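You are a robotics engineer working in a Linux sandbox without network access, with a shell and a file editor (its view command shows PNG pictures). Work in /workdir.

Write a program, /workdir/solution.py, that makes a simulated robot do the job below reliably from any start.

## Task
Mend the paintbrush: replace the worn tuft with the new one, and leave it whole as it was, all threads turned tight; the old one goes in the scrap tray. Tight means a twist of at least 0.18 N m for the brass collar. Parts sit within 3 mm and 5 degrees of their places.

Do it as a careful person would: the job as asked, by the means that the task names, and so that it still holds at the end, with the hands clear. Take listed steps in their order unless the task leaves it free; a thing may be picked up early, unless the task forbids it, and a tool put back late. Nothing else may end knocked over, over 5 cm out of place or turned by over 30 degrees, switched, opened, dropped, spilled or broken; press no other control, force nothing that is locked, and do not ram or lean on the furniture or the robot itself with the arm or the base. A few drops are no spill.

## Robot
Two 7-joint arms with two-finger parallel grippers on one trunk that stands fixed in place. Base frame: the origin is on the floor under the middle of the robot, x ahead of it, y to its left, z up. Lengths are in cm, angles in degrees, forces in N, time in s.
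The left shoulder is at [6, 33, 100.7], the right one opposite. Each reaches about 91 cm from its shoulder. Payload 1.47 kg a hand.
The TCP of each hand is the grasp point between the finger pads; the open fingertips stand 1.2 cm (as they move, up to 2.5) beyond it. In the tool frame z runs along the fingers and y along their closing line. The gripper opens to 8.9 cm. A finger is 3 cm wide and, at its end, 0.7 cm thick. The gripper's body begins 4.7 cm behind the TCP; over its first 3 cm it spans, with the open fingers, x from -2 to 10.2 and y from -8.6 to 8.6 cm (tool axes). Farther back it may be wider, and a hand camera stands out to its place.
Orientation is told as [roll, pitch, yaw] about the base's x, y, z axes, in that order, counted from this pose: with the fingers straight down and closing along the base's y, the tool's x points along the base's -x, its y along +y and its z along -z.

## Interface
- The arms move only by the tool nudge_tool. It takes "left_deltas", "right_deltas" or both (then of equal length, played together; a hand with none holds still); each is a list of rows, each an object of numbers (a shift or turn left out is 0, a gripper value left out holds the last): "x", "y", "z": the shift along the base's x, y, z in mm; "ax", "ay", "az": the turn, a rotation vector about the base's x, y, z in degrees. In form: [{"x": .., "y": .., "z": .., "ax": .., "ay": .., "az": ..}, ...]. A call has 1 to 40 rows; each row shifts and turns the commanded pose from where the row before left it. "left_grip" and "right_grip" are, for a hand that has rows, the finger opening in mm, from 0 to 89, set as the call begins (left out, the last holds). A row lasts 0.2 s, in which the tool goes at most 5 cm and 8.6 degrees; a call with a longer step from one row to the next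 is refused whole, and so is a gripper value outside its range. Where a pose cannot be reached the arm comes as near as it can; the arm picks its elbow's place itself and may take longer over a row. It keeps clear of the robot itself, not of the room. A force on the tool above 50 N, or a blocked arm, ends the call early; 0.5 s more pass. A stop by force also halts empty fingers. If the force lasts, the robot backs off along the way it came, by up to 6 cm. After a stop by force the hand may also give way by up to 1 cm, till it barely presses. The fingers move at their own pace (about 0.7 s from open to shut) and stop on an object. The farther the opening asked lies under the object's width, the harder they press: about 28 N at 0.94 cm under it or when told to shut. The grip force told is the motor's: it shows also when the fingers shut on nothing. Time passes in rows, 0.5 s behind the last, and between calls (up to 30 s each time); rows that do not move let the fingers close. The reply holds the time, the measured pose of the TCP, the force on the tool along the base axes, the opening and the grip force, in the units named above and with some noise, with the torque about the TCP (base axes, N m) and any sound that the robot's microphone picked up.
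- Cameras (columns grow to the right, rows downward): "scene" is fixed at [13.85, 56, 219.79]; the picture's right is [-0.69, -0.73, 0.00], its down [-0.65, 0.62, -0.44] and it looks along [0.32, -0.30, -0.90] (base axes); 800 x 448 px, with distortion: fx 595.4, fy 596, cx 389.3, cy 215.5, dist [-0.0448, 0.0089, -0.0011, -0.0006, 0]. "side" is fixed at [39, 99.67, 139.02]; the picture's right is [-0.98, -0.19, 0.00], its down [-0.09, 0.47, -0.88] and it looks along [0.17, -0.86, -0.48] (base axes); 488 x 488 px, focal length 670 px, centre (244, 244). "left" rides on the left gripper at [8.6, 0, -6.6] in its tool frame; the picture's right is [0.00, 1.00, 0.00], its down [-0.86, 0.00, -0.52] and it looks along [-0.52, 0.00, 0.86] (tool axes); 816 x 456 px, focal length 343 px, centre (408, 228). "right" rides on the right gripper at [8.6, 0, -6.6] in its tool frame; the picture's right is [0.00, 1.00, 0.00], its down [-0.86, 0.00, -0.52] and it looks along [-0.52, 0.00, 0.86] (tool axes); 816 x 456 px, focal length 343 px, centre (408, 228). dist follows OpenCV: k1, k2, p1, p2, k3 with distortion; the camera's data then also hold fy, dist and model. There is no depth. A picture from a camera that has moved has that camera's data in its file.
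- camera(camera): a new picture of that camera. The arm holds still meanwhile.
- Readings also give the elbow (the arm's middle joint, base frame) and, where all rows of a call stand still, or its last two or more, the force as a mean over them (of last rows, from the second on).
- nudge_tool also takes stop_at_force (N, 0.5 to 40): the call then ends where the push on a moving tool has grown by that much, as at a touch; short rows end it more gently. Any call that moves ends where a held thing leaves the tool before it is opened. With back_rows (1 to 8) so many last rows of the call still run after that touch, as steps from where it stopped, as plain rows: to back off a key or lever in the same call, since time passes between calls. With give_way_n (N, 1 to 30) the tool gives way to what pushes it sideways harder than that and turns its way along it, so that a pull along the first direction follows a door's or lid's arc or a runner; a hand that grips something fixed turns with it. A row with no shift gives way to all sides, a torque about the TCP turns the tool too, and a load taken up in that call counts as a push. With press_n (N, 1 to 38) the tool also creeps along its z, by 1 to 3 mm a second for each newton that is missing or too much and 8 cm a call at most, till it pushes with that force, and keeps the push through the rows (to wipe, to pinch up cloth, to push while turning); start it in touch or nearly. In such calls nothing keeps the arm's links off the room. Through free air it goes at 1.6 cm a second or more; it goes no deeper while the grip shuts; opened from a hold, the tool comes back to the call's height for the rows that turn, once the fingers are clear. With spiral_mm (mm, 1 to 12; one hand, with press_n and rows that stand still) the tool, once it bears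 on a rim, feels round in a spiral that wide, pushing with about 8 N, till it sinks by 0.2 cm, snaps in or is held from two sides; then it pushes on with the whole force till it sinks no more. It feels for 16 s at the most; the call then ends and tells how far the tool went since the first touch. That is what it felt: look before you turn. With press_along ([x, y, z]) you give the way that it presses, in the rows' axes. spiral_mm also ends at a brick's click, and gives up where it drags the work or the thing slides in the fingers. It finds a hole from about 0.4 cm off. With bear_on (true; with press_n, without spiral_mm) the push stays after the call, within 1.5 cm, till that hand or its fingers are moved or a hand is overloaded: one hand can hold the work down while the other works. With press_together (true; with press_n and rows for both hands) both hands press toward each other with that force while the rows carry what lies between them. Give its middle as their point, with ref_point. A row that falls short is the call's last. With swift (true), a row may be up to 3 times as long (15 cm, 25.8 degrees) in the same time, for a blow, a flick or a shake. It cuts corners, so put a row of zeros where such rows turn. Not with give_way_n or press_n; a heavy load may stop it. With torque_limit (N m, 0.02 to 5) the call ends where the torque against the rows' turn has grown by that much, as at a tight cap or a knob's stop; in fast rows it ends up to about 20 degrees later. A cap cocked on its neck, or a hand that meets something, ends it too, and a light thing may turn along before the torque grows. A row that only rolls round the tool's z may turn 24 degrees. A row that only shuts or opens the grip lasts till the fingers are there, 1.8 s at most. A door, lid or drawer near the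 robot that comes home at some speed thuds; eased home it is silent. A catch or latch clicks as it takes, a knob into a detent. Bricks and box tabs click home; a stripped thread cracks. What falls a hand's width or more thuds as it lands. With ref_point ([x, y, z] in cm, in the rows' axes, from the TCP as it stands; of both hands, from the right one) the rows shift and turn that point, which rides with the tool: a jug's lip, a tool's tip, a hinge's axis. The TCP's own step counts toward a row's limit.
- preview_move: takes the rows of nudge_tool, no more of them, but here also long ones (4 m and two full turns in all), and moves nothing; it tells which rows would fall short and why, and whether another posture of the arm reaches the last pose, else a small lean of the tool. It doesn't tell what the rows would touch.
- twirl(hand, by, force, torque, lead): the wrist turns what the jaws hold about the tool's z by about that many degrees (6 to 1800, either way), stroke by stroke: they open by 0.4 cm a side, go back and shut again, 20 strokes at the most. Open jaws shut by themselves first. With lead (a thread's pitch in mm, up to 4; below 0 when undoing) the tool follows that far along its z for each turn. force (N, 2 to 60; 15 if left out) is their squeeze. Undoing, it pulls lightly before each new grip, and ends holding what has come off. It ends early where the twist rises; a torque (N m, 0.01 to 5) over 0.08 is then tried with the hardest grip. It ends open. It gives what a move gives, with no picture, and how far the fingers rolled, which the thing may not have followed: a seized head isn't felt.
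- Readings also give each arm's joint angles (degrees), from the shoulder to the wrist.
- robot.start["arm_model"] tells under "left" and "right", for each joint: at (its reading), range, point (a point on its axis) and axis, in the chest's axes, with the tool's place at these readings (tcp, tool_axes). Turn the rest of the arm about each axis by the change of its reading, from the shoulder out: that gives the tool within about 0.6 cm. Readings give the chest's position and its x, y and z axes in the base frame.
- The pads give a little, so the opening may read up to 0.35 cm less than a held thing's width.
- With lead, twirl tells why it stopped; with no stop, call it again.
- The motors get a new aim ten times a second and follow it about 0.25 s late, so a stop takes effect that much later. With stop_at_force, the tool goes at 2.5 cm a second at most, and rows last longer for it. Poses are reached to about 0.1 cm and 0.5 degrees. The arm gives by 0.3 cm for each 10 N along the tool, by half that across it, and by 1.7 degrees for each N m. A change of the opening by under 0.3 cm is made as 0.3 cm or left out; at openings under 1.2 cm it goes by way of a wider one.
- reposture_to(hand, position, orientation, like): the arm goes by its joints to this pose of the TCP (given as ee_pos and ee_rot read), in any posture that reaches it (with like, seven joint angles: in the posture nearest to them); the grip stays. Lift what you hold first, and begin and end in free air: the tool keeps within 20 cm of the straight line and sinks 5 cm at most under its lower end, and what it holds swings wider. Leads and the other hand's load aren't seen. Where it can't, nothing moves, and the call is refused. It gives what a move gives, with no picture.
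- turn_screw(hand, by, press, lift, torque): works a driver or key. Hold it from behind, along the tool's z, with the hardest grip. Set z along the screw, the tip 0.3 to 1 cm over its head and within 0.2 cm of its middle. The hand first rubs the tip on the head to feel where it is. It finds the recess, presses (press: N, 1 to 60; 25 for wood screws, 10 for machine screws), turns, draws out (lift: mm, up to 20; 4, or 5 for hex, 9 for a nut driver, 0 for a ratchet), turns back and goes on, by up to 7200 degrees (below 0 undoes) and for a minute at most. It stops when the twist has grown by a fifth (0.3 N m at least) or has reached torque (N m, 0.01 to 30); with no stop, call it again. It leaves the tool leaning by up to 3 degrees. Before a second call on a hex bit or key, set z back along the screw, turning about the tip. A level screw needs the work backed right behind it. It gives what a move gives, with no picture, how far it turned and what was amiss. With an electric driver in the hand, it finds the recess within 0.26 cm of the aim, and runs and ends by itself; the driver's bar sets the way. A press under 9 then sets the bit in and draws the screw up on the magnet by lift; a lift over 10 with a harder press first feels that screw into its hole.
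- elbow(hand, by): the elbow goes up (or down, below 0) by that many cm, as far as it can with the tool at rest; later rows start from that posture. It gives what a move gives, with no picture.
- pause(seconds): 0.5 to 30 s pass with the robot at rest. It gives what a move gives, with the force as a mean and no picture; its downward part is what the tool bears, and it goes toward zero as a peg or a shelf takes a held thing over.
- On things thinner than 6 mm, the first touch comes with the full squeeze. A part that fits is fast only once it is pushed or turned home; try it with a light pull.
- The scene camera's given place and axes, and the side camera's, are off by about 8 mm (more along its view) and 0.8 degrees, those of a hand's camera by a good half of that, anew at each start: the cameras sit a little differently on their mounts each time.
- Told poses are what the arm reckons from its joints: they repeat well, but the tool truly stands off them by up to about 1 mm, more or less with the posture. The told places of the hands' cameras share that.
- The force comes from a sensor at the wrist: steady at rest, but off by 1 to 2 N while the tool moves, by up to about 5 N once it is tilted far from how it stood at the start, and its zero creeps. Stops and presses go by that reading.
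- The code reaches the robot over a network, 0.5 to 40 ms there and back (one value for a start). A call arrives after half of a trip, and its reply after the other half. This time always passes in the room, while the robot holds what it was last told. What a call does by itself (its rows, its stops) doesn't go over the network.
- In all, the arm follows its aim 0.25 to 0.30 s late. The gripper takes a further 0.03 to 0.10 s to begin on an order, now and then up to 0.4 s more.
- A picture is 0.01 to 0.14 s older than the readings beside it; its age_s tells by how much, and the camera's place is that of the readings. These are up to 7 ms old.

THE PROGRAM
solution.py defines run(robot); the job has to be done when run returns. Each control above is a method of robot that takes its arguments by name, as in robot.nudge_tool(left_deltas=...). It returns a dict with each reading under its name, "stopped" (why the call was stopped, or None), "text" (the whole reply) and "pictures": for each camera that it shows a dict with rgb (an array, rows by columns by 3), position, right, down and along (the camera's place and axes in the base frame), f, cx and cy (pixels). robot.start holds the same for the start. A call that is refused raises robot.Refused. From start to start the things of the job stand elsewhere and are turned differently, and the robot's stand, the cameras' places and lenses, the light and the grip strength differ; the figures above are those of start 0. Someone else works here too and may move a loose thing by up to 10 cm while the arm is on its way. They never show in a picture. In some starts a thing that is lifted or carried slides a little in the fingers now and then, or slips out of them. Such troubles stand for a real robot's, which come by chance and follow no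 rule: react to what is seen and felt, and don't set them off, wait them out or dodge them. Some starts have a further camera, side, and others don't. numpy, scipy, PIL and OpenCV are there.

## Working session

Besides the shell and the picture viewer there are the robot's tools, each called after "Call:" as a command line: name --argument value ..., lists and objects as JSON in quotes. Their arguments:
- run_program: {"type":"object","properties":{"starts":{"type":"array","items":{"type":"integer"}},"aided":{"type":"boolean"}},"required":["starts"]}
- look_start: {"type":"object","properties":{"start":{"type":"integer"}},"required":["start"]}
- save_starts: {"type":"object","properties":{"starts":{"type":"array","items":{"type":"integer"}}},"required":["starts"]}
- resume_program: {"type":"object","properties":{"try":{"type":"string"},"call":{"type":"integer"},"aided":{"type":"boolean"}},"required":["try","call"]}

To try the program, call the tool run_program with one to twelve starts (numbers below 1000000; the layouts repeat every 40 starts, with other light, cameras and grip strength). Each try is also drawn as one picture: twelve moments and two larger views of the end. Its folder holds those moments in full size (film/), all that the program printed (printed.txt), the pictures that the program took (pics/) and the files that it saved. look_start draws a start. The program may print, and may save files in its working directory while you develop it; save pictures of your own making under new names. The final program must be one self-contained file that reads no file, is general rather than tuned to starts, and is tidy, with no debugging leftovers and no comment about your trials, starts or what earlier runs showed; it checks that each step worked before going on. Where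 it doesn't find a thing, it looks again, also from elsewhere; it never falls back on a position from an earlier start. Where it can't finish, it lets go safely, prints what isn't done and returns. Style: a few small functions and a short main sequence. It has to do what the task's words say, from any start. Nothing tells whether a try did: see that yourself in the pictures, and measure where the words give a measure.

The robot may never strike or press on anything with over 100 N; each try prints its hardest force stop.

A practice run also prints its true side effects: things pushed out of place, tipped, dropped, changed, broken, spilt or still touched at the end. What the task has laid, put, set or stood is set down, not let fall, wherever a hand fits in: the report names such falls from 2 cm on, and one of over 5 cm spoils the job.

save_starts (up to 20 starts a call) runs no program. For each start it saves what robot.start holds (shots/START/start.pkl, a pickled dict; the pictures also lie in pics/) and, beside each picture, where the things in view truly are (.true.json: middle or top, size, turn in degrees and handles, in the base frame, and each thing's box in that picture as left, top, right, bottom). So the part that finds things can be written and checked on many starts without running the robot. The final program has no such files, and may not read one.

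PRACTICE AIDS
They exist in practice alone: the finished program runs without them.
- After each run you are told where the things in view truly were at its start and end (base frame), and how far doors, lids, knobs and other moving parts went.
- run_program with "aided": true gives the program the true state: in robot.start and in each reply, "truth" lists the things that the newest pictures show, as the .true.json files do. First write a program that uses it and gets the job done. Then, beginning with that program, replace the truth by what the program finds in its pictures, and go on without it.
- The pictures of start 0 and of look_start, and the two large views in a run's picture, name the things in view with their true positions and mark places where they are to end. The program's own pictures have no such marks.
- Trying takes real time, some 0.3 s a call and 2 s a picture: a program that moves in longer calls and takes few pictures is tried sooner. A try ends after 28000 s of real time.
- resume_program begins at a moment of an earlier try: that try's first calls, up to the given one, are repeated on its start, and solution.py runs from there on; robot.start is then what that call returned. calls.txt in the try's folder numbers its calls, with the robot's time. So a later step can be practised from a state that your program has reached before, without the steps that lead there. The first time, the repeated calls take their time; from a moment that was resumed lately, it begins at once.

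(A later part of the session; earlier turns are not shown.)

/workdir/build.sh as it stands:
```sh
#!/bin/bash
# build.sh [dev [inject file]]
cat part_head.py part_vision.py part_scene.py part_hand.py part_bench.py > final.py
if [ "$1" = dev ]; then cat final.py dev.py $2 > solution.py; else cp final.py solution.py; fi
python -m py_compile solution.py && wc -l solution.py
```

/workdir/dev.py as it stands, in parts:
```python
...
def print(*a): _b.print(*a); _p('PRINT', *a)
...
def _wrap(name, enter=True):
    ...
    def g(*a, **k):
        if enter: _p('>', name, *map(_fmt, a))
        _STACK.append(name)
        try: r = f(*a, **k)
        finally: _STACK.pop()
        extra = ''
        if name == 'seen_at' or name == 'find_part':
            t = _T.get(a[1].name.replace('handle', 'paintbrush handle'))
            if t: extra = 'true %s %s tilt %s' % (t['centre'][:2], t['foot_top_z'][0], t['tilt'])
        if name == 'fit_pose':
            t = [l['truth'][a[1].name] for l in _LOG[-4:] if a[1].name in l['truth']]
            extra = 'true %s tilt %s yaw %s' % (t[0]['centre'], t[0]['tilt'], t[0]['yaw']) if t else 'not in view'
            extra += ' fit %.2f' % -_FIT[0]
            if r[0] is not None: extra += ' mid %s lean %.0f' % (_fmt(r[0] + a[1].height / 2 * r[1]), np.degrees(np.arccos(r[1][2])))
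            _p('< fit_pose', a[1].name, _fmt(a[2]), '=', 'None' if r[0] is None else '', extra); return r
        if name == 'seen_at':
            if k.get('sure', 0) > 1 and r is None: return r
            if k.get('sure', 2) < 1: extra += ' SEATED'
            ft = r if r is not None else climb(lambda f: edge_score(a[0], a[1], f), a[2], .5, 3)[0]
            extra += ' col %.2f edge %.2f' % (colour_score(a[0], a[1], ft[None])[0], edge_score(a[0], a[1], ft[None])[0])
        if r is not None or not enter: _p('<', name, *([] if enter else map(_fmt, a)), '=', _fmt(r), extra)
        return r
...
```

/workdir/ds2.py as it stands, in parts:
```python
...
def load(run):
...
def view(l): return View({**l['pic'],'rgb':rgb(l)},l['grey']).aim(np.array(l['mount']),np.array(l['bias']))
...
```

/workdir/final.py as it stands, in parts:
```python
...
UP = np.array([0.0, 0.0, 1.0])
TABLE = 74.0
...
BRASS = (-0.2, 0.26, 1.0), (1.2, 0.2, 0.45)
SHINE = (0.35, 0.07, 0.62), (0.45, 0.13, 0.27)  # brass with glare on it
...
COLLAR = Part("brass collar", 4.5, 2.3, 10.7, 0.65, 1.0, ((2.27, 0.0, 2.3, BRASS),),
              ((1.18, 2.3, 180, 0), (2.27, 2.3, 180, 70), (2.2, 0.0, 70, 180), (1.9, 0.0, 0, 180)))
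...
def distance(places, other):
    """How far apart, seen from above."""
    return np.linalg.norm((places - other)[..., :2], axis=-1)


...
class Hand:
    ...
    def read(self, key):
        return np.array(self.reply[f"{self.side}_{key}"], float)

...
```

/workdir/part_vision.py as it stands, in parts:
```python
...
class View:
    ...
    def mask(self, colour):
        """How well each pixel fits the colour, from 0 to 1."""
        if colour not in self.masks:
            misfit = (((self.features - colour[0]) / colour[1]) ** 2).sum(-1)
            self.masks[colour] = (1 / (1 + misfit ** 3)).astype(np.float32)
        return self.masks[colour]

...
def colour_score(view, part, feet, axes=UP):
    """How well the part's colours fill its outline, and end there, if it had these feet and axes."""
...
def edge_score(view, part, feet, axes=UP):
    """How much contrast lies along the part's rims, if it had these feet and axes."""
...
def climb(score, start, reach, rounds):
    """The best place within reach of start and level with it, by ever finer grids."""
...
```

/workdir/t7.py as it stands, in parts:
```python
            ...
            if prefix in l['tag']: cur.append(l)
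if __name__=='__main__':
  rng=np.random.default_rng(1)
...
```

```bash
cd /workdir && for s in 410 411 412 413 414 415; do echo == $s; grep "INJECT\|SEATED\|PRINT\|comes_off\|fit_pose\|turn_up\|lower.* [1-9]\.[0-9][0-9]$" runs/037_start$s/debug.txt | grep -v "SEATED" | sed 's/  */ /g' | cut -c1-150; grep "SEATED" runs/037_start$s/debug.txt | grep "collar" | sed 's/.*= //; s/SEATED//' | tr '\n' '|' | cut -c1-700; echo; done
```

```text
== 410
 160.9 < comes_off right = True 
 160.9 INJECT drop unscrew 0 4 [ 1. -0.7]
 163.7 PRINT Trying again: the brass collar slipped out.
 259.2 < comes_off right = True 
 259.2 INJECT drop unscrew 2 4 [1.1 0.8]
 261.9 PRINT Trying again: the brass collar slipped out.
 363.4 < comes_off right = True 
 363.4 INJECT drop unscrew 2 4 [-0.7 0.3]
 366.1 PRINT Trying again: the brass collar slipped out.
 466.7 < comes_off right = True 
 627.6 PRINT Trying again: the brass collar is not where it was.
 656.3 < fit_pose brass collar [51.2, -16.87, 74.0] = true [51.1, -16.9, 75.1] tilt 0 yaw 95.0 fit 1.38 mid [51.03, -16.64, 75.23] lean 0
 687.9 INJECT drop tighten 14 18 [-0.4 -0. ]
 693.6 PRINT Trying again: the brass collar slipped out.
 721.3 < fit_pose brass collar [60.4, -8.87, 79.0] = None true [60.0, -9.0, 86.3] tilt 0 yaw -169.0 fit 0.77
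 747.5 < fit_pose brass collar [67.2, -8.07, 74.0] = None true [60.0, -9.0, 86.3] tilt 0 yaw -169.0 fit 0.47
 781.2 < fit_pose brass collar [63.2, -7.27, 79.0] = None true [60.0, -9.0, 86.3] tilt 0 yaw -169.0 fit 0.70
 817.8 < fit_pose brass collar [60.0, -12.07, 79.0] = None true [60.0, -9.0, 86.3] tilt 0 yaw -169.0 fit 0.74
 843.5 < fit_pose brass collar [58.4, -10.47, 79.0] = None true [60.0, -9.0, 86.3] tilt 0 yaw -169.0 fit 0.80
 870.0 < fit_pose brass collar [58.4, -8.07, 79.0] = None true [60.0, -9.0, 86.3] tilt 0 yaw -169.0 fit 0.78
 896.3 < fit_pose brass collar [60.0, -6.47, 79.0] = None true [60.0, -9.0, 86.3] tilt 0 yaw -169.0 fit 0.78
 923.5 < fit_pose brass collar [62.0, -10.87, 79.0] = None true [60.0, -9.0, 86.3] tilt 0 yaw -169.0 fit 0.68
 958.2 < fit_pose brass collar [64.4, -13.67, 74.0] = None true [60.0, -9.0, 86.3] tilt 0 yaw -169.0 fit 0.41
 982.7 < fit_pose brass collar [58.0, -12.47, 79.0] = None true [60.0, -9.0, 86.3] tilt 0 yaw -169.0 fit 0.70
 982.7 PRINT Stopped: the brass collar is not found. Not done: screw the brass collar tight; put back the twine bridle.
None true [60.0, -9.0] 84.7 tilt 0  col 0.11 edge 0.73|[60.06, -8.85, 84.7] true [60.0, -9.0] 84.7 tilt 0  col 0.37 edge 0.69|None true [60.0, -9.0] 85.1 tilt 0  col 0.14 edge 0.73|[60.03, -8.88, 85.17] true [60.0, -9.0] 85.1 tilt 0  col 0.34 edge 0.70|None true [60.0, -9.0] 85.1 tilt 0  col 0.14 edge 0.71|[60.07, -9.04, 85.17] true [60.0, -9.0] 85.1 tilt 0  col 0.38 edge 0.55|None true [60.0, -9.0] 85.1 tilt 0  col 0.13 edge 0.73|[60.03, -8.92, 85.17] true [60.0, -9.0] 85.1 tilt 0  col 0.38 edge 0.61|None true [60.0, -9.0] 85.1 tilt 0  col 0.13 edge 0.74|[60.08, -8.82, 85.17] true [60.0, -9.0] 85.1 tilt 0  col 0.35 edge 0.69|None true [60.0, -9.0] 85.1 tilt 0  col 0.13 edge 0.74|[60.0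, -8.8

== 411
 146.3 < comes_off left = True 
 146.3 INJECT drop unscrew 0 4 [ 1.1 -0.8]
 149.2 PRINT Trying again: the brass collar slipped out.
 253.8 < comes_off left = True 
 253.8 INJECT drop unscrew 1 4 [-1.2 -0.8]
 256.8 PRINT Trying again: the brass collar slipped out.
 357.2 < comes_off left = True 
 357.2 INJECT drop unscrew 2 4 [1.1 1. ]
 360.3 PRINT Trying again: the brass collar slipped out.
 456.4 < comes_off left = True 
 463.3 PRINT Trying again: the left hand was stopped in row 21 (left hand): the held thing left the tool; the commanded pose is now the measured one.
 495.8 < fit_pose brass collar [67.47, 1.4, 79.0] = None true [51.1, 2.8, 75.1] tilt 180 yaw 17.0 fit 0.65
 521.6 < fit_pose brass collar [63.07, -0.6, 79.0] = None true [51.1, 2.8, 75.1] tilt 180 yaw 17.0 fit 0.70
 546.4 < fit_pose brass collar [50.67, 3.0, 74.0] = true [51.1, 2.8, 75.1] tilt 180 yaw 17.0 fit 1.49 mid [51.14, 2.84, 75.25] lean 180
 546.4 > turn_up brass collar [51.14, 2.84, 76.3] [-0.0, -0.0, -1.0]
 631.0 < fit_pose brass collar [56.27, -7.8, 74.0] = true [56.4, -8.0, 76.3] tilt 90 yaw -69.0 fit 1.28 mid [56.42, -8.06, 76.32] lean 89
 631.0 > turn_up brass collar [57.5, -7.67, 76.27] [-0.94, -0.34, 0.03]
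 709.2 < fit_pose brass collar [56.27, -7.8, 74.0] = true [56.1, -7.9, 75.1] tilt 180 yaw 57.0 fit 1.49 mid [56.27, -7.89, 75.3] lean 180
 709.2 > turn_up brass collar [56.27, -7.89, 76.3] [-0.0, -0.0, -1.0]
 755.4 < lower brass collar [55.45, -8.23, 76.82] 1.12
 792.5 < fit_pose brass collar [56.67, -7.8, 74.0] = true [56.6, -7.8, 76.3] tilt 90 yaw -69.0 fit 1.40 mid [56.61, -7.83, 76.29] lean 92
 792.5 > turn_up brass collar [55.53, -8.23, 76.33] [0.94, 0.35, -0.03]
 889.0 < fit_pose brass collar [56.27, -7.8, 74.0] = true [56.2, -8.0, 75.1] tilt 0 yaw 11.0 fit 1.59 mid [56.16, -8.0, 75.13] lean 0
 920.6 < lower clamp ring [55.07, 9.0, 76.58] 1.78
 920.6 PRINT Trying again: something is in the way of the clamp ring.
 935.2 < lower clamp ring [55.07, 9.0, 76.58] 1.74
 935.2 PRINT Trying again: something is in the way of the clamp ring.
1084.1 INJECT drop tighten 11 18 [0.5 0.6]
1089.2 PRINT Trying again: the brass collar slipped out.
1117.2 < fit_pose brass collar [65.87, 1.0, 79.0] = None true [65.0, 1.0, 86.3] tilt 0 yaw 18.0 fit 0.75
1144.5 < fit_pose brass collar [68.67, 3.0, 79.0] = None true [65.0, 1.0, 86.3] tilt 0 yaw 18.0 fit 0.69
1170.1 < fit_pose brass collar [70.27, 11.0, 74.0] = None true [65.0, 1.0, 86.3] tilt 0 yaw 18.0 fit 0.41
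1196.3 < fit_pose brass collar [67.47, 5.0, 79.0] = None true [65.0, 1.0, 86.3] tilt 0 yaw 18.0 fit 0.67
1221.7 < fit_pose brass collar [67.07, 7.8, 74.0] = None true [65.0, 1.0, 86.3] tilt 0 yaw 18.0 fit 0.52
1254.1 < fit_pose brass collar [67.47, 9.8, 74.0] = None true [65.0, 1.0, 86.3] tilt 0 yaw 18.0 fit 0.42
1289.3 < fit_pose brass collar [65.47, 3.8, 79.0] = None true [65.0, 1.0, 86.3] tilt 0 yaw 18.0 fit 0.81
1314.6 < fit_pose brass collar [69.47, 8.2, 74.0] = None true [65.0, 1.0, 86.3] tilt 0 yaw 18.0 fit 0.39
1339.8 < fit_pose brass collar [59.07, 4.6, 74.0] = None true [65.0, 1.0, 86.3] tilt 0 yaw 18.0 fit 0.45
1365.8 < fit_pose brass collar [62.27, 3.0, 79.0] = None true [65.0, 1.0, 86.3] tilt 0 yaw 18.0 fit 0.78
1392.4 < fit_pose brass collar [74.27, 7.4, 74.0] = None true [65.0, 1.0, 86.3] tilt 0 yaw 18.0 fit 0.42
1418.0 < fit_pose brass collar [67.07, -2.6, 79.0] = None true [65.0, 1.0, 86.3] tilt 0 yaw 18.0 fit 0.71
1442.8 < fit_pose brass collar [71.07, 13.4, 74.0] = None true [65.0, 1.0, 86.3] tilt 0 yaw 18.0 fit 0.48
1442.8 PRINT Stopped: the brass collar is not found. Not done: screw the brass collar tight; put back the twine bridle.
[65.05, 1.02, 84.7] true [65.0, 1.0] 84.7 tilt 0  col 0.61 edge 0.68|[65.05, 1.05, 85.17] true [65.0, 1.0] 85.1 tilt 0  col 0.61 edge 0.69|[65.03, 1.05, 85.17] true [65.0, 1.0] 85.1 tilt 0  col 0.60 edge 0.68|[65.03, 0.99, 85.17] true [65.0, 1.0] 85.1 tilt 0  col 0.59 edge 0.68|[65.04, 1.01, 85.17] true [65.0, 1.0] 85.1 tilt 0  col 0.60 edge 0.68|[65.07, 1.01, 85.17] true [65.0, 1.0] 85.1 tilt 0  col 0.63 edge 0.68|[65.04, 0.99, 85.17] true [65.0, 1.0] 85.1 tilt 0  col 0.61 edge 0.69|None true [51.1, 2.8] 74.0 tilt 180  col 0.18 edge 0.49|None true [51.1, 2.8] 74.0 tilt 180  col 0.13 edge 0.45|

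== 412
 165.3 < comes_off right = True 
 165.3 INJECT drop unscrew 2 4 [ 1. -0.9]
 168.1 PRINT Trying again: the brass collar slipped out.
 262.5 < comes_off right = True 
 262.5 INJECT drop unscrew 1 4 [-0.7 0.7]
 265.4 PRINT Trying again: the brass collar slipped out.
 361.5 < comes_off right = True 
 361.5 INJECT drop unscrew 2 4 [0.2 0.9]
 364.4 PRINT Trying again: the brass collar slipped out.
 455.8 < comes_off right = True 
 645.2 INJECT drop tighten 12 18 [-1.2 0.1]
 650.1 PRINT Trying again: the brass collar slipped out.
 692.5 < fit_pose brass collar [68.62, 3.06, 79.0] = None true [65.3, 1.1, 86.4] tilt 3 yaw 18.0 fit 0.70
 723.8 < fit_pose brass collar [71.82, 7.86, 74.0] = None true [65.3, 1.1, 86.4] tilt 3 yaw 18.0 fit 0.37
 758.0 < fit_pose brass collar [74.62, 7.06, 74.0] = None true [65.3, 1.1, 86.4] tilt 3 yaw 18.0 fit 0.55
 787.5 < fit_pose brass collar [67.42, -0.14, 79.0] = None true [65.3, 1.1, 86.4] tilt 3 yaw 18.0 fit 0.77
 814.5 < fit_pose brass collar [67.82, 5.06, 79.0] = None true [65.3, 1.1, 86.4] tilt 3 yaw 18.0 fit 0.69
 840.3 < fit_pose brass collar [65.82, 2.26, 79.0] = None true [65.3, 1.1, 86.4] tilt 3 yaw 18.0 fit 0.81
 867.9 < fit_pose brass collar [69.42, 0.26, 74.0] = None true [65.3, 1.1, 86.4] tilt 3 yaw 18.0 fit 0.63
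 893.5 < fit_pose brass collar [64.62, -3.74, 74.0] = None true [65.3, 1.1, 86.4] tilt 3 yaw 18.0 fit 0.58
 921.7 < fit_pose brass collar [65.42, -1.74, 79.0] = None true [65.3, 1.1, 86.4] tilt 3 yaw 18.0 fit 0.80
 947.1 < fit_pose brass collar [68.62, -2.14, 79.0] = None true [65.3, 1.1, 86.4] tilt 3 yaw 18.0 fit 0.67
 980.6 < fit_pose brass collar [67.82, -5.34, 74.0] = None true [65.3, 1.1, 86.4] tilt 3 yaw 18.0 fit 0.50
1013.7 < fit_pose brass collar [70.22, -9.34, 74.0] = None true [65.3, 1.1, 86.4] tilt 3 yaw 18.0 fit 0.21
1013.7 PRINT Stopped: the brass collar is not found. Not done: screw the brass collar tight; put back the twine bridle.
[65.01, 1.07, 84.7] true [65.0, 1.0] 84.7 tilt 0  col 0.51 edge 0.72|[65.03, 1.03, 85.17] true [65.0, 1.0] 85.1 tilt 0  col 0.52 edge 0.71|[65.01, 1.0, 85.17] true [65.0, 1.0] 85.1 tilt 0  col 0.51 edge 0.70|[65.04, 1.06, 85.17] true [65.0, 1.0] 85.1 tilt 0  col 0.52 edge 0.71|[65.03, 1.06, 85.17] true [65.0, 1.0] 85.1 tilt 0  col 0.53 edge 0.72|[65.02, 1.12, 85.17] true [65.0, 1.1] 85.1 tilt 0  col 0.51 edge 0.72|[65.03, 1.11, 85.17] true [65.0, 1.1] 85.1 tilt 0  col 0.53 edge 0.72|

== 413
 136.8 < comes_off right = True 
 136.8 INJECT drop unscrew 1 4 [0.2 1.2]
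 139.5 PRINT Trying again: the brass collar slipped out.
 239.2 < comes_off right = True 
 239.2 INJECT drop unscrew 1 4 [-0.9 -0.8]
 241.9 PRINT Trying again: the brass collar slipped out.
 336.9 < comes_off right = True 
 336.9 INJECT drop unscrew 1 4 [-0.4 0.7]
 339.6 PRINT Trying again: the brass collar slipped out.
 438.2 < comes_off right = True 
 647.4 PRINT Trying again: the brass collar is not where it was.
 675.4 < fit_pose brass collar [56.35, -18.78, 74.0] = true [56.7, -18.9, 75.1] tilt 0 yaw 94.0 fit 1.38 mid [56.42, -18.86, 75.19] lean 0
 703.5 INJECT drop tighten 12 18 [-0.3 0.1]
 708.1 PRINT Trying again: the brass collar slipped out.
 743.5 < fit_pose brass collar [63.15, -0.78, 79.0] = None true [60.0, -4.0, 86.3] tilt 0 yaw 103.0 fit 0.62
 768.7 < fit_pose brass collar [68.35, 2.42, 74.0] = None true [60.0, -4.0, 86.3] tilt 0 yaw 103.0 fit 0.46
 795.3 < fit_pose brass collar [63.55, 3.22, 74.0] = None true [60.0, -4.0, 86.3] tilt 0 yaw 103.0 fit 0.44
 821.4 < fit_pose brass collar [61.55, -2.78, 79.0] = None true [60.0, -4.0, 86.3] tilt 0 yaw 103.0 fit 0.75
 847.2 < fit_pose brass collar [66.75, 5.22, 74.0] = None true [60.0, -4.0, 86.3] tilt 0 yaw 103.0 fit 0.32
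 873.4 < fit_pose brass collar [59.95, -5.58, 79.0] = None true [60.0, -4.0, 86.3] tilt 0 yaw 103.0 fit 0.82
 900.2 < fit_pose brass collar [61.95, -4.78, 79.0] = None true [60.0, -4.0, 86.3] tilt 0 yaw 103.0 fit 0.71
 925.0 < fit_pose brass collar [57.95, -4.38, 79.0] = None true [60.0, -4.0, 86.3] tilt 0 yaw 103.0 fit 0.81
 954.2 < fit_pose brass collar [61.55, -7.18, 79.0] = None true [60.0, -4.0, 86.3] tilt 0 yaw 103.0 fit 0.70
 980.7 < fit_pose brass collar [69.95, 4.42, 74.0] = None true [60.0, -4.0, 86.3] tilt 0 yaw 103.0 fit 0.48
1007.5 < fit_pose brass collar [66.75, -10.78, 74.0] = None true [60.0, -4.0, 86.3] tilt 0 yaw 103.0 fit 0.29
1032.1 < fit_pose brass collar [65.15, -8.38, 74.0] = None true [60.0, -4.0, 86.3] tilt 0 yaw 103.0 fit 0.42
1032.1 PRINT Stopped: the brass collar is not found. Not done: screw the brass collar tight; put back the twine bridle.
None true [60.0, -4.0] 84.7 tilt 0  col 0.15 edge 0.72|[59.92, -3.96, 84.7] true [60.0, -4.0] 84.7 tilt 0  col 0.45 edge 0.70|None true [60.0, -4.0] 85.1 tilt 0  col 0.15 edge 0.74|[60.0, -3.9, 85.17] true [60.0, -4.0] 85.1 tilt 0  col 0.47 edge 0.71|None true [60.0, -4.0] 85.1 tilt 0  col 0.16 edge 0.72|[59.96, -3.93, 85.17] true [60.0, -4.0] 85.1 tilt 0  col 0.45 edge 0.70|None true [60.0, -4.0] 85.1 tilt 0  col 0.16 edge 0.72|[59.97, -4.0, 85.17] true [60.0, -4.0] 85.1 tilt 0  col 0.47 edge 0.72|None true [60.0, -4.0] 85.1 tilt 0  col 0.14 edge 0.73|[59.95, -3.98, 85.17] true [60.0, -4.0] 85.1 tilt 0  col 0.44 edge 0.71|None true [60.0, -4.0] 85.1 tilt 0  col 0.14 edge 0.72|[59.98, -4.0, 

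== 414
 142.4 < comes_off left = True 
 142.4 INJECT drop unscrew 2 4 [ 0.2 -0.9]
 145.2 PRINT Trying again: the brass collar slipped out.
 245.4 < comes_off left = True 
 245.4 INJECT drop unscrew 2 4 [-0.4 0.5]
 248.2 PRINT Trying again: the brass collar slipped out.
 349.4 < comes_off left = True 
 349.4 INJECT drop unscrew 1 4 [0.7 0.2]
 352.2 PRINT Trying again: the brass collar slipped out.
 448.9 < comes_off left = True 
 627.0 INJECT drop tighten 12 19 [0.7 0.4]
 631.7 PRINT Trying again: the brass collar slipped out.
 659.6 < fit_pose brass collar [68.51, 4.23, 79.0] = None true [65.0, 1.0, 86.3] tilt 0 yaw -81.0 fit 0.57
 686.4 < fit_pose brass collar [66.91, 2.23, 79.0] = None true [65.0, 1.0, 86.3] tilt 0 yaw -81.0 fit 0.77
 711.9 < fit_pose brass collar [67.31, 7.83, 74.0] = None true [65.0, 1.0, 86.3] tilt 0 yaw -81.0 fit 0.53
 739.5 < fit_pose brass collar [66.11, 4.23, 79.0] = None true [65.0, 1.0, 86.3] tilt 0 yaw -81.0 fit 0.78
 765.2 < fit_pose brass collar [71.71, 12.63, 74.0] = None true [65.0, 1.0, 86.3] tilt 0 yaw -81.0 fit 0.19
 791.4 < fit_pose brass collar [67.71, -0.17, 79.0] = None true [65.0, 1.0, 86.3] tilt 0 yaw -81.0 fit 0.81
 817.7 < fit_pose brass collar [64.11, 2.23, 79.0] = None true [65.0, 1.0, 86.3] tilt 0 yaw -81.0 fit 0.82
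 866.2 < fit_pose brass collar [69.71, 8.23, 74.0] = None true [65.0, 1.0, 86.3] tilt 0 yaw -81.0 fit 0.39
 899.1 < fit_pose brass collar [68.91, 1.83, 74.0] = None true [65.0, 1.0, 86.3] tilt 0 yaw -81.0 fit 0.60
 926.4 < fit_pose brass collar [64.91, 0.23, 79.0] = None true [65.0, 1.0, 86.3] tilt 0 yaw -81.0 fit 0.79
 952.2 < fit_pose brass collar [71.71, 1.43, 74.0] = None true [65.0, 1.0, 86.3] tilt 0 yaw -81.0 fit 0.52
 978.4 < fit_pose brass collar [66.91, -2.57, 79.0] = None true [65.0, 1.0, 86.3] tilt 0 yaw -81.0 fit 0.76
1004.2 < fit_pose brass collar [67.71, 9.83, 74.0] = None true [65.0, 1.0, 86.3] tilt 0 yaw -81.0 fit 0.41
1004.2 PRINT Stopped: the brass collar is not found. Not done: screw the brass collar tight; put back the twine bridle.
[64.95, 1.03, 84.7] true [65.0, 1.0] 84.7 tilt 0  col 0.58 edge 0.70|[64.98, 1.06, 85.17] true [65.0, 1.0] 85.1 tilt 0  col 0.62 edge 0.70|[64.99, 1.07, 85.17] true [65.0, 1.0] 85.1 tilt 0  col 0.62 edge 0.68|[64.9, 1.06, 85.17] true [65.0, 1.0] 85.1 tilt 0  col 0.60 edge 0.69|[64.94, 1.06, 85.17] true [65.0, 1.0] 85.1 tilt 0  col 0.63 edge 0.70|[64.67, 1.09, 85.17] true [64.7, 1.0] 85.1 tilt 3  col 0.55 edge 0.65|[64.64, 1.07, 85.17] true [64.7, 1.0] 85.1 tilt 3  col 0.54 edge 0.66|

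== 415
 46.1 PRINT Trying again: the twine bridle slipped out.
 82.3 < fit_pose twine bridle [73.94, -41.76, 74.0] = None true [54.0, -9.0, 74.9] tilt 0 yaw -78.0 fit 1.01
 110.4 < fit_pose twine bridle [75.94, -1.76, 74.0] = None true [54.0, -9.0, 74.9] tilt 0 yaw -78.0 fit 0.84
 136.7 < fit_pose twine bridle [54.34, -8.96, 74.0] = true [54.0, -9.0, 74.9] tilt 0 yaw -78.0 fit 1.55 mid [54.15, -8.99, 74.63] lean 0
 227.5 < comes_off right = True 
 227.5 INJECT drop unscrew 1 4 [0.6 0.8]
 230.3 PRINT Trying again: the brass collar slipped out.
 324.0 < comes_off right = True 
 324.0 INJECT drop unscrew 0 4 [1. 0.7]
 326.8 PRINT Trying again: the brass collar slipped out.
 422.3 < comes_off right = True 
 422.3 INJECT drop unscrew 0 4 [ 0.8 -1.1]
 425.1 PRINT Trying again: the brass collar slipped out.
 516.8 < comes_off right = True 
 675.2 INJECT drop tighten 13 18 [-0.6 -1. ]
 680.3 PRINT Trying again: the brass collar slipped out.
 717.5 < fit_pose brass collar [73.11, -8.58, 74.0] = None true [65.0, -9.0, 86.3] tilt 0 yaw 97.0 fit 0.44
 743.5 < fit_pose brass collar [67.51, -10.58, 79.0] = None true [65.0, -9.0, 86.3] tilt 0 yaw 97.0 fit 0.77
 770.8 < fit_pose brass collar [67.91, -6.98, 79.0] = None true [65.0, -9.0, 86.3] tilt 0 yaw 97.0 fit 0.74
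 796.9 < fit_pose brass collar [76.31, -7.38, 74.0] = None true [65.0, -9.0, 86.3] tilt 0 yaw 97.0 fit 0.54
 823.3 < fit_pose brass collar [65.51, -10.18, 79.0] = None true [65.0, -9.0, 86.3] tilt 0 yaw 97.0 fit 0.77
 849.2 < fit_pose brass collar [63.51, -10.58, 79.0] = None true [65.0, -9.0, 86.3] tilt 0 yaw 97.0 fit 0.82
 876.6 < fit_pose brass collar [63.51, -7.78, 79.0] = None true [65.0, -9.0, 86.3] tilt 0 yaw 97.0 fit 0.77
 904.1 < fit_pose brass collar [69.11, -12.18, 74.0] = None true [65.0, -9.0, 86.3] tilt 0 yaw 97.0 fit 0.54
 932.0 < fit_pose brass collar [64.31, -12.58, 79.0] = None true [65.0, -9.0, 86.3] tilt 0 yaw 97.0 fit 0.72
 957.6 < fit_pose brass collar [71.51, -1.38, 74.0] = None true [65.0, -9.0, 86.3] tilt 0 yaw 97.0 fit 0.29
 983.8 < fit_pose brass collar [73.91, -16.18, 74.0] = None true [65.0, -9.0, 86.3] tilt 0 yaw 97.0 fit 0.32
1009.1 < fit_pose brass collar [67.11, -12.98, 79.0] = None true [65.0, -9.0, 86.3] tilt 0 yaw 97.0 fit 0.63
1009.1 PRINT Stopped: the brass collar is not found. Not done: screw the brass collar tight; put back the twine bridle.
[64.99, -8.98, 84.7] true [65.0, -9.0] 84.7 tilt 0  col 0.60 edge 0.68|[65.01, -8.93, 85.17] true [65.0, -9.0] 85.1 tilt 0  col 0.60 edge 0.68|[65.01, -8.92, 85.17] true [65.0, -9.0] 85.1 tilt 0  col 0.59 edge 0.67|[64.7, -8.95, 85.17] true [64.7, -9.0] 85.1 tilt 3  col 0.56 edge 0.66|[64.77, -8.91, 85.17] true [64.7, -9.0] 85.1 tilt 3  col 0.55 edge 0.67|[65.38, -9.0, 85.17] true [65.2, -9.1] 85.1 tilt 3  col 0.64 edge 0.62|[65.37, -9.01, 85.17] true [65.2, -9.1] 85.1 tilt 3  col 0.65 edge 0.63|
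```

```bash
cd /workdir && cat ds2.py && grep -n "share grey\|clamp ring" runs/037_start411/debug.txt | awk '$2>890 && $2<960' | cut -c1-170; python - <<'E'
import json,glob,cv2,numpy as np
def pics(d):
    L=json.load(open(d+'/log.json')); F=sorted(f for f in glob.glob(d+'/pics/*.png') if '/000_' not in f); assert len(L)==len(F); return list(zip(L,F))
a=[f for l,f in pics('runs/037_start410') if l['tag'].startswith('unscrew')][:2]
b=[f for l,f in pics('runs/037_start413') if l['tag'].startswith('unscrew')][:2]
c=[f for l,f in pics('runs/037_start411') if 'park' in l['tag'] and 900<l['t']<945][:2]
ims=[cv2.imread(f)[:400,158:658] for f in a+b+c]
cv2.imwrite('v/a.png',np.vstack([np.hstack(ims[0::2]),np.hstack(ims[1::2])]))
E
```

```text
"""Views of dev runs of the real program."""
import json,glob,os,cv2,numpy as np
exec(open('/workdir/final.py').read())
def load(run):
    run=glob.glob(f'/workdir/runs/{run}')[0]
    L=json.load(open(f'{run}/log.json'))
    fs=[f for f in sorted(glob.glob(f'{run}/pics/*.json')) if ('left' in f or 'right' in f) and not os.path.basename(f).startswith('000') and 'true' not in f]
    assert len(fs)==len(L),(run,len(fs),len(L))
    grey={}
    for f,l in zip(fs,L):
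        l['file']=f[:-5]+'.png'; l['pic']=json.load(open(f)); l['run']=os.path.basename(run)
        if l['side'] not in grey: grey[l['side']]=View({**l['pic'],'rgb':rgb(l)}).grey
        l['grey']=grey[l['side']]
    return L
def rgb(l): return cv2.imread(l['file'])[...,::-1]
def view(l): return View({**l['pic'],'rgb':rgb(l)},l['grey']).aim(np.array(l['mount']),np.array(l['bias']))
def sheet(ls,out='/workdir/v/a.png',cols=2,crop=None,scale=1):
    from mont import mont
    ims=[]
    for l in ls:
        im=cv2.rotate(l['im'] if 'im' in l else cv2.imread(l['file']),cv2.ROTATE_180)
        if crop: im=im[crop[1]:crop[3],crop[0]:crop[2]].copy()
        cv2.putText(im,l['run'][4:]+' %.0f'%l['t'],(3,im.shape[0]-6),0,0.5,(0,255,0),1); ims.append(im)
    mont(ims,out,cols,scale)
92: 897.8      < seen_at  clamp ring [65.06, 0.99, 85.7] 1.20 = [65.13, 1.07, 85.7] true [65.1, 1.0] 85.7 tilt 0 col 0.69 edge 0.65
94: 907.3    > park  left clamp ring
95: 909.6      share grey 0.70
96: 909.6      > put_down  left clamp ring [55.07, 9.0, 74.0] [55.07, 9.0, 76.58]
97: 920.6        < lower clamp ring [55.07, 9.0, 76.58] 1.78
98: 920.6  PRINT Trying again: something is in the way of the clamp ring.
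99: 920.6  > recover  clamp ring
100: 923.6    > park  left clamp ring
101: 924.9      share grey 0.71
102: 924.9      > put_down  left clamp ring [55.07, 9.0, 74.0] [55.07, 9.0, 76.58]
103: 935.2        < lower clamp ring [55.07, 9.0, 76.58] 1.74
104: 935.2  PRINT Trying again: something is in the way of the clamp ring.
105: 935.2  > recover  clamp ring
106: 938.2    > park  left clamp ring
107: 941.1      share grey 0.70
108: 944.0      share grey 1.00
109: 944.0      > put_down  left clamp ring [50.07, 16.0, 74.0] [50.07, 16.0, 76.58]
110: 956.6        < lower clamp ring [50.07, 16.0, 76.58] -0.03
```

View /workdir/v/a.png

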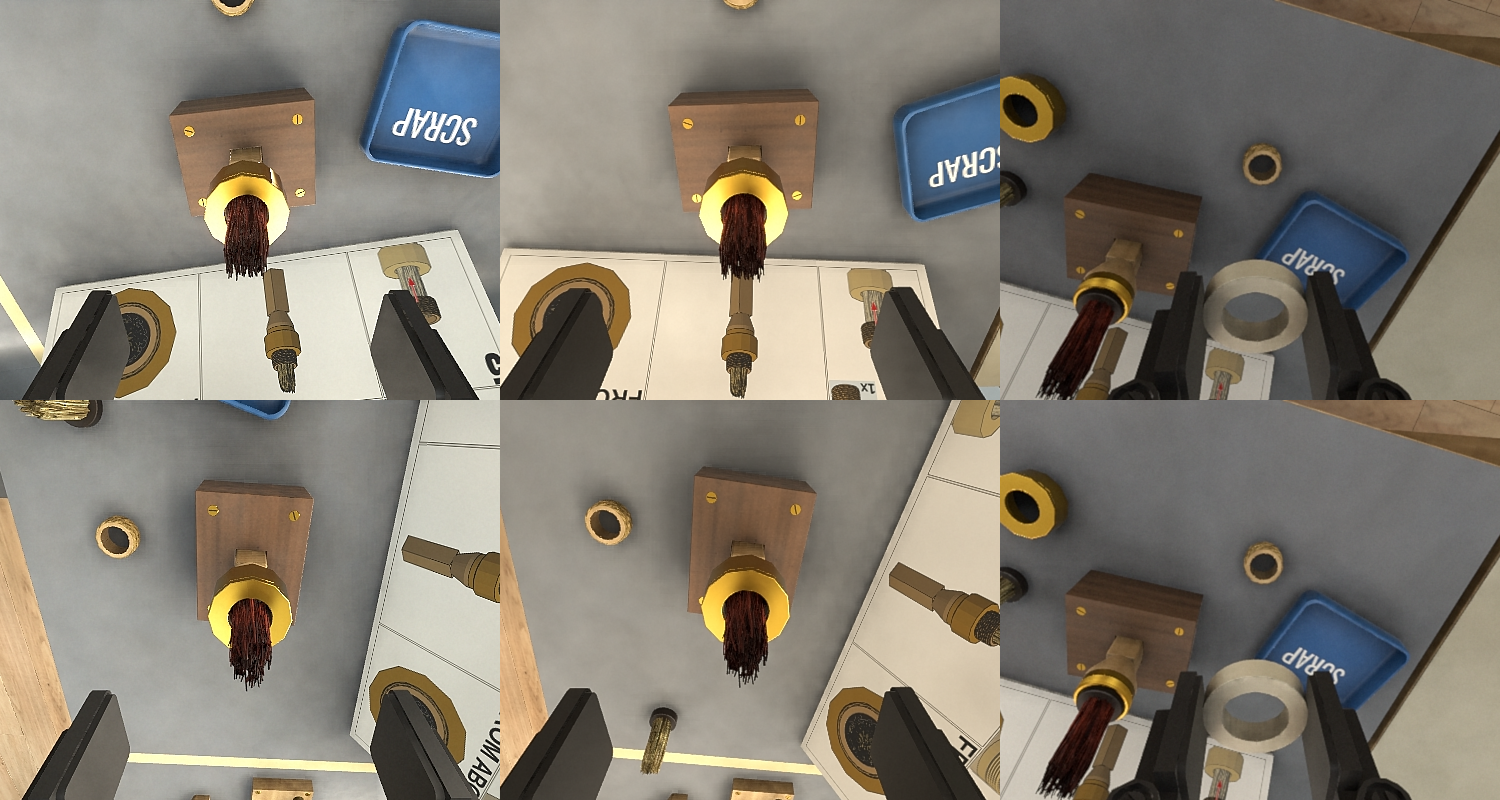

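```bash
cd /workdir && nproc && python - <<'E'
def sub(f,a,b):
    s=open(f).read(); assert s.count(a)==1,(f,a); open(f,'w').write(s.replace(a,b))
sub('part_vision.py',"""            misfit = (((self.features - colour[0]) / colour[1]) ** 2).sum(-1)
""","""            misfit = np.min([(((self.features - middle) / spread) ** 2).sum(-1)
                             for middle, spread in zip(colour[::2], colour[1::2])], axis=0)
""")
E
./build.sh; cat > t10.py <<'E'
from ds2 import *
from multiprocessing import Pool
import pickle
cv2.setNumThreads(1)
VAR={'old':BRASS,'union':BRASS+SHINE,'u2':BRASS+((0.45,0.03,0.55),(0.4,0.09,0.28)),'u3':BRASS+((0.5,0.0,0.55),(0.35,0.12,0.3))}
def work(run):
    out=[]
    try: L=load(run)
    except Exception as e: return out
    blk=[l['truth']['paintbrush handle']['centre'] for l in L if 'paintbrush handle' in l['truth']]
    if not blk: return out
    blk=np.array([*blk[0][:2],TABLE])
    for l in L:
        if not any(l['mount']) or l['tag'].startswith('survey') or 'comes_off' in l['tag']: continue
        t=l['truth'].get('brass collar'); pos=np.array(l['pos'])
        onb=t and distance(np.array(t['centre']),blk)<.6 and 85.5<t['centre'][2]<86.5
        cases=[]
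        if t and t['tilt']<5 and distance(np.array(t['centre']),pos)<3 and (onb or t['centre'][2]<75.3):
            br=l['truth'].get('twine bridle')
            if not(onb and br and distance(np.array(br['centre']),blk)<1 and br['centre'][2]<89): cases.append(('on' if onb else 'table',np.array([*t['centre'][:2],t['centre'][2]-1.15])))
        if distance(pos,blk)<3 and not onb and not (t and distance(np.array(t['centre']),blk)<3) and ('install' in l['tag'] or 'mount' in l['tag']or 'recover' in l['tag']) and 'pick' not in l['tag']: cases.append(('neg',blk+11.17*UP))
        if not cases: continue
        v=view(l)
        for kind,foot in cases:
            r={}
            for k,c in VAR.items():
                p=COLLAR._replace(bodies=((2.27,0.0,2.3,c),))
                f,_=climb(lambda f:colour_score(v,p,f),foot+[.1,-.1,0],.6 if kind!='table' else 1.2,2)
                f,e=climb(lambda f:edge_score(v,p,f),f,.35,3)
                r[k]=(colour_score(v,p,f[None])[0],e,distance(f,foot))
            out.append((kind,l['file'],l['tag'],r))
    return out
if __name__=='__main__':
    runs=[os.path.basename(os.path.dirname(f)) for f in sorted(glob.glob('runs/0[23]*/log.json')) if f[5:8]>='024']
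    with Pool(os.cpu_count()) as p: R=sum(p.map(work,runs,1),[])
    pickle.dump(R,open('t10.pkl','wb')); print(len(runs))
    for kind in 'on','table','neg':
        for k in VAR:
            a=np.array([r[3][k] for r in R if r[0]==kind]); q=[0,1,5,50,99,100]
            print(kind,k,len(a),'col',np.percentile(a[:,0],q).round(2),'sum',np.percentile(a[:,0]+a[:,1],q).round(2),'err',np.percentile(a[:,2],[50,95,99,100]).round(2))
E
time python t10.py
```

```text
2
995 solution.py
50
on old 361 col [0.12 0.14 0.26 0.6  0.71 0.72] sum [0.6  0.62 0.9  1.25 1.34 1.36] err [0.1  0.23 0.88 1.36]
on union 361 col [0.15 0.18 0.3  0.61 0.71 0.72] sum [0.53 0.72 0.99 1.27 1.35 1.39] err [0.1  0.22 0.54 1.09]
on u2 361 col [0.14 0.21 0.32 0.6  0.71 0.72] sum [0.52 0.9  1.01 1.26 1.34 1.38] err [0.1  0.21 0.31 1.09]
on u3 361 col [0.12 0.23 0.38 0.61 0.71 0.72] sum [0.53 0.91 1.04 1.26 1.34 1.38] err [0.1  0.21 0.32 1.08]
table old 124 col [0.14 0.27 0.48 0.81 0.88 0.93] sum [0.97 1.04 1.28 1.58 1.68 1.71] err [0.1  0.2  0.23 0.29]
table union 124 col [0.23 0.33 0.7  0.81 0.91 0.93] sum [0.79 1.14 1.5  1.58 1.69 1.71] err [0.1  0.2  0.28 0.31]
table u2 124 col [0.27 0.34 0.65 0.81 0.88 0.93] sum [0.84 1.15 1.46 1.58 1.68 1.71] err [0.1  0.2  0.28 0.31]
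table u3 124 col [0.29 0.39 0.64 0.81 0.88 0.93] sum [0.86 1.2  1.44 1.58 1.68 1.71] err [0.1  0.2  0.28 0.31]
neg old 206 col [0.   0.   0.01 0.23 0.33 0.36] sum [0.43 0.43 0.47 0.65 0.82 0.84] err [0.22 0.72 0.84 1.01]
neg union 206 col [0.   0.   0.03 0.24 0.34 0.38] sum [0.43 0.44 0.47 0.66 0.82 0.85] err [0.2  0.7  0.84 1.02]
neg u2 206 col [0.   0.   0.03 0.24 0.33 0.36] sum [0.43 0.44 0.46 0.65 0.82 0.84] err [0.2  0.72 0.84 1.01]
neg u3 206 col [0.   0.   0.02 0.23 0.33 0.36] sum [0.43 0.44 0.47 0.65 0.82 0.84] err [0.2  0.72 0.84 1.01]
real	1m46.563s
user	3m25.158s
sys	0m2.557s
```

```bash
cd /workdir && python - <<'E'
import pickle,cv2,numpy as np
R=pickle.load(open('t10.pkl','rb'))
def show(kind,k,n):
    S=sorted([r for r in R if r[0]==kind],key=lambda r:r[3][k][0]+r[3][k][1])[:n]
    for r in S: print(r[1][14:],r[2][-30:],{a:np.round(b,2).tolist() for a,b in r[3].items() if a in('old','u3')})
    return S
S=show('on','u3',12)+show('table','u3',4)
print(); S2=show('on','old',14)
ims=[cv2.imread(r[1])[20:400,258:558] for r in S[:8]+S[12:14]]
cv2.imwrite('v/a.png',np.vstack([np.hstack(ims[:5]),np.hstack(ims[5:])]))
E
```

```text
037_start413/pics/586_right.png recover search_fallen {'old': [0.26, 0.7, 0.09], 'u3': [0.12, 0.4, 1.08]}
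037_start410/pics/596_right.png recover search_fallen {'old': [0.2, 0.71, 0.15], 'u3': [0.24, 0.42, 0.29]}
033_start319/pics/047_left.png unscrew {'old': [0.31, 0.63, 0.06], 'u3': [0.39, 0.52, 0.16]}
037_start410/pics/202_right.png recover {'old': [0.16, 0.46, 1.05], 'u3': [0.33, 0.58, 0.35]}
037_start410/pics/541_right.png recover search_fallen {'old': [0.19, 0.72, 0.2], 'u3': [0.24, 0.67, 0.22]}
037_start410/pics/050_right.png unscrew {'old': [0.12, 0.61, 0.18], 'u3': [0.19, 0.73, 0.15]}
033_start316/pics/046_left.png unscrew {'old': [0.3, 0.62, 0.2], 'u3': [0.31, 0.62, 0.2]}
037_start410/pics/132_right.png unscrew {'old': [0.12, 0.48, 0.97], 'u3': [0.22, 0.71, 0.15]}
037_start410/pics/061_right.png unscrew {'old': [0.22, 0.67, 0.16], 'u3': [0.27, 0.67, 0.16]}
037_start413/pics/049_right.png unscrew {'old': [0.26, 0.64, 0.05], 'u3': [0.3, 0.64, 0.05]}
037_start410/pics/127_right.png recover {'old': [0.13, 0.48, 0.83], 'u3': [0.23, 0.73, 0.14]}
037_start410/pics/286_right.png unscrew {'old': [0.15, 0.47, 0.64], 'u3': [0.24, 0.73, 0.19]}
037_start410/pics/468_right.png tighten install pick {'old': [0.14, 0.83, 0.2], 'u3': [0.29, 0.57, 0.31]}
037_start413/pics/525_right.png tighten install pick {'old': [0.23, 0.76, 0.02], 'u3': [0.35, 0.81, 0.06]}
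034_start336/pics/226_right.png tighten mount pick {'old': [0.51, 0.82, 0.06], 'u3': [0.52, 0.82, 0.06]}
037_start412/pics/466_left.png tighten install pick {'old': [0.46, 0.81, 0.15], 'u3': [0.57, 0.81, 0.16]}

037_start410/pics/132_right.png unscrew {'old': [0.12, 0.48, 0.97], 'u3': [0.22, 0.71, 0.15]}
037_start410/pics/127_right.png recover {'old': [0.13, 0.48, 0.83], 'u3': [0.23, 0.73, 0.14]}
037_start410/pics/286_right.png unscrew {'old': [0.15, 0.47, 0.64], 'u3': [0.24, 0.73, 0.19]}
037_start410/pics/202_right.png recover {'old': [0.16, 0.46, 1.05], 'u3': [0.33, 0.58, 0.35]}
037_start410/pics/206_right.png unscrew {'old': [0.15, 0.47, 0.95], 'u3': [0.27, 0.74, 0.18]}
037_start413/pics/039_right.png unscrew {'old': [0.18, 0.46, 0.59], 'u3': [0.38, 0.72, 0.06]}
037_start410/pics/282_right.png recover {'old': [0.17, 0.48, 0.64], 'u3': [0.3, 0.74, 0.21]}
037_start413/pics/203_right.png unscrew {'old': [0.18, 0.47, 0.73], 'u3': [0.38, 0.73, 0.05]}
037_start413/pics/116_right.png recover {'old': [0.2, 0.46, 0.77], 'u3': [0.41, 0.74, 0.09]}
037_start413/pics/121_right.png unscrew {'old': [0.22, 0.48, 0.6], 'u3': [0.44, 0.72, 0.09]}
037_start410/pics/050_right.png unscrew {'old': [0.12, 0.61, 0.18], 'u3': [0.19, 0.73, 0.15]}
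037_start410/pics/552_right.png recover search_fallen {'old': [0.39, 0.44, 0.6], 'u3': [0.36, 0.67, 0.24]}
037_start413/pics/270_right.png recover {'old': [0.14, 0.72, 0.05], 'u3': [0.39, 0.72, 0.05]}
037_start413/pics/275_right.png unscrew {'old': [0.16, 0.71, 0.05], 'u3': [0.33, 0.71, 0.06]}
```

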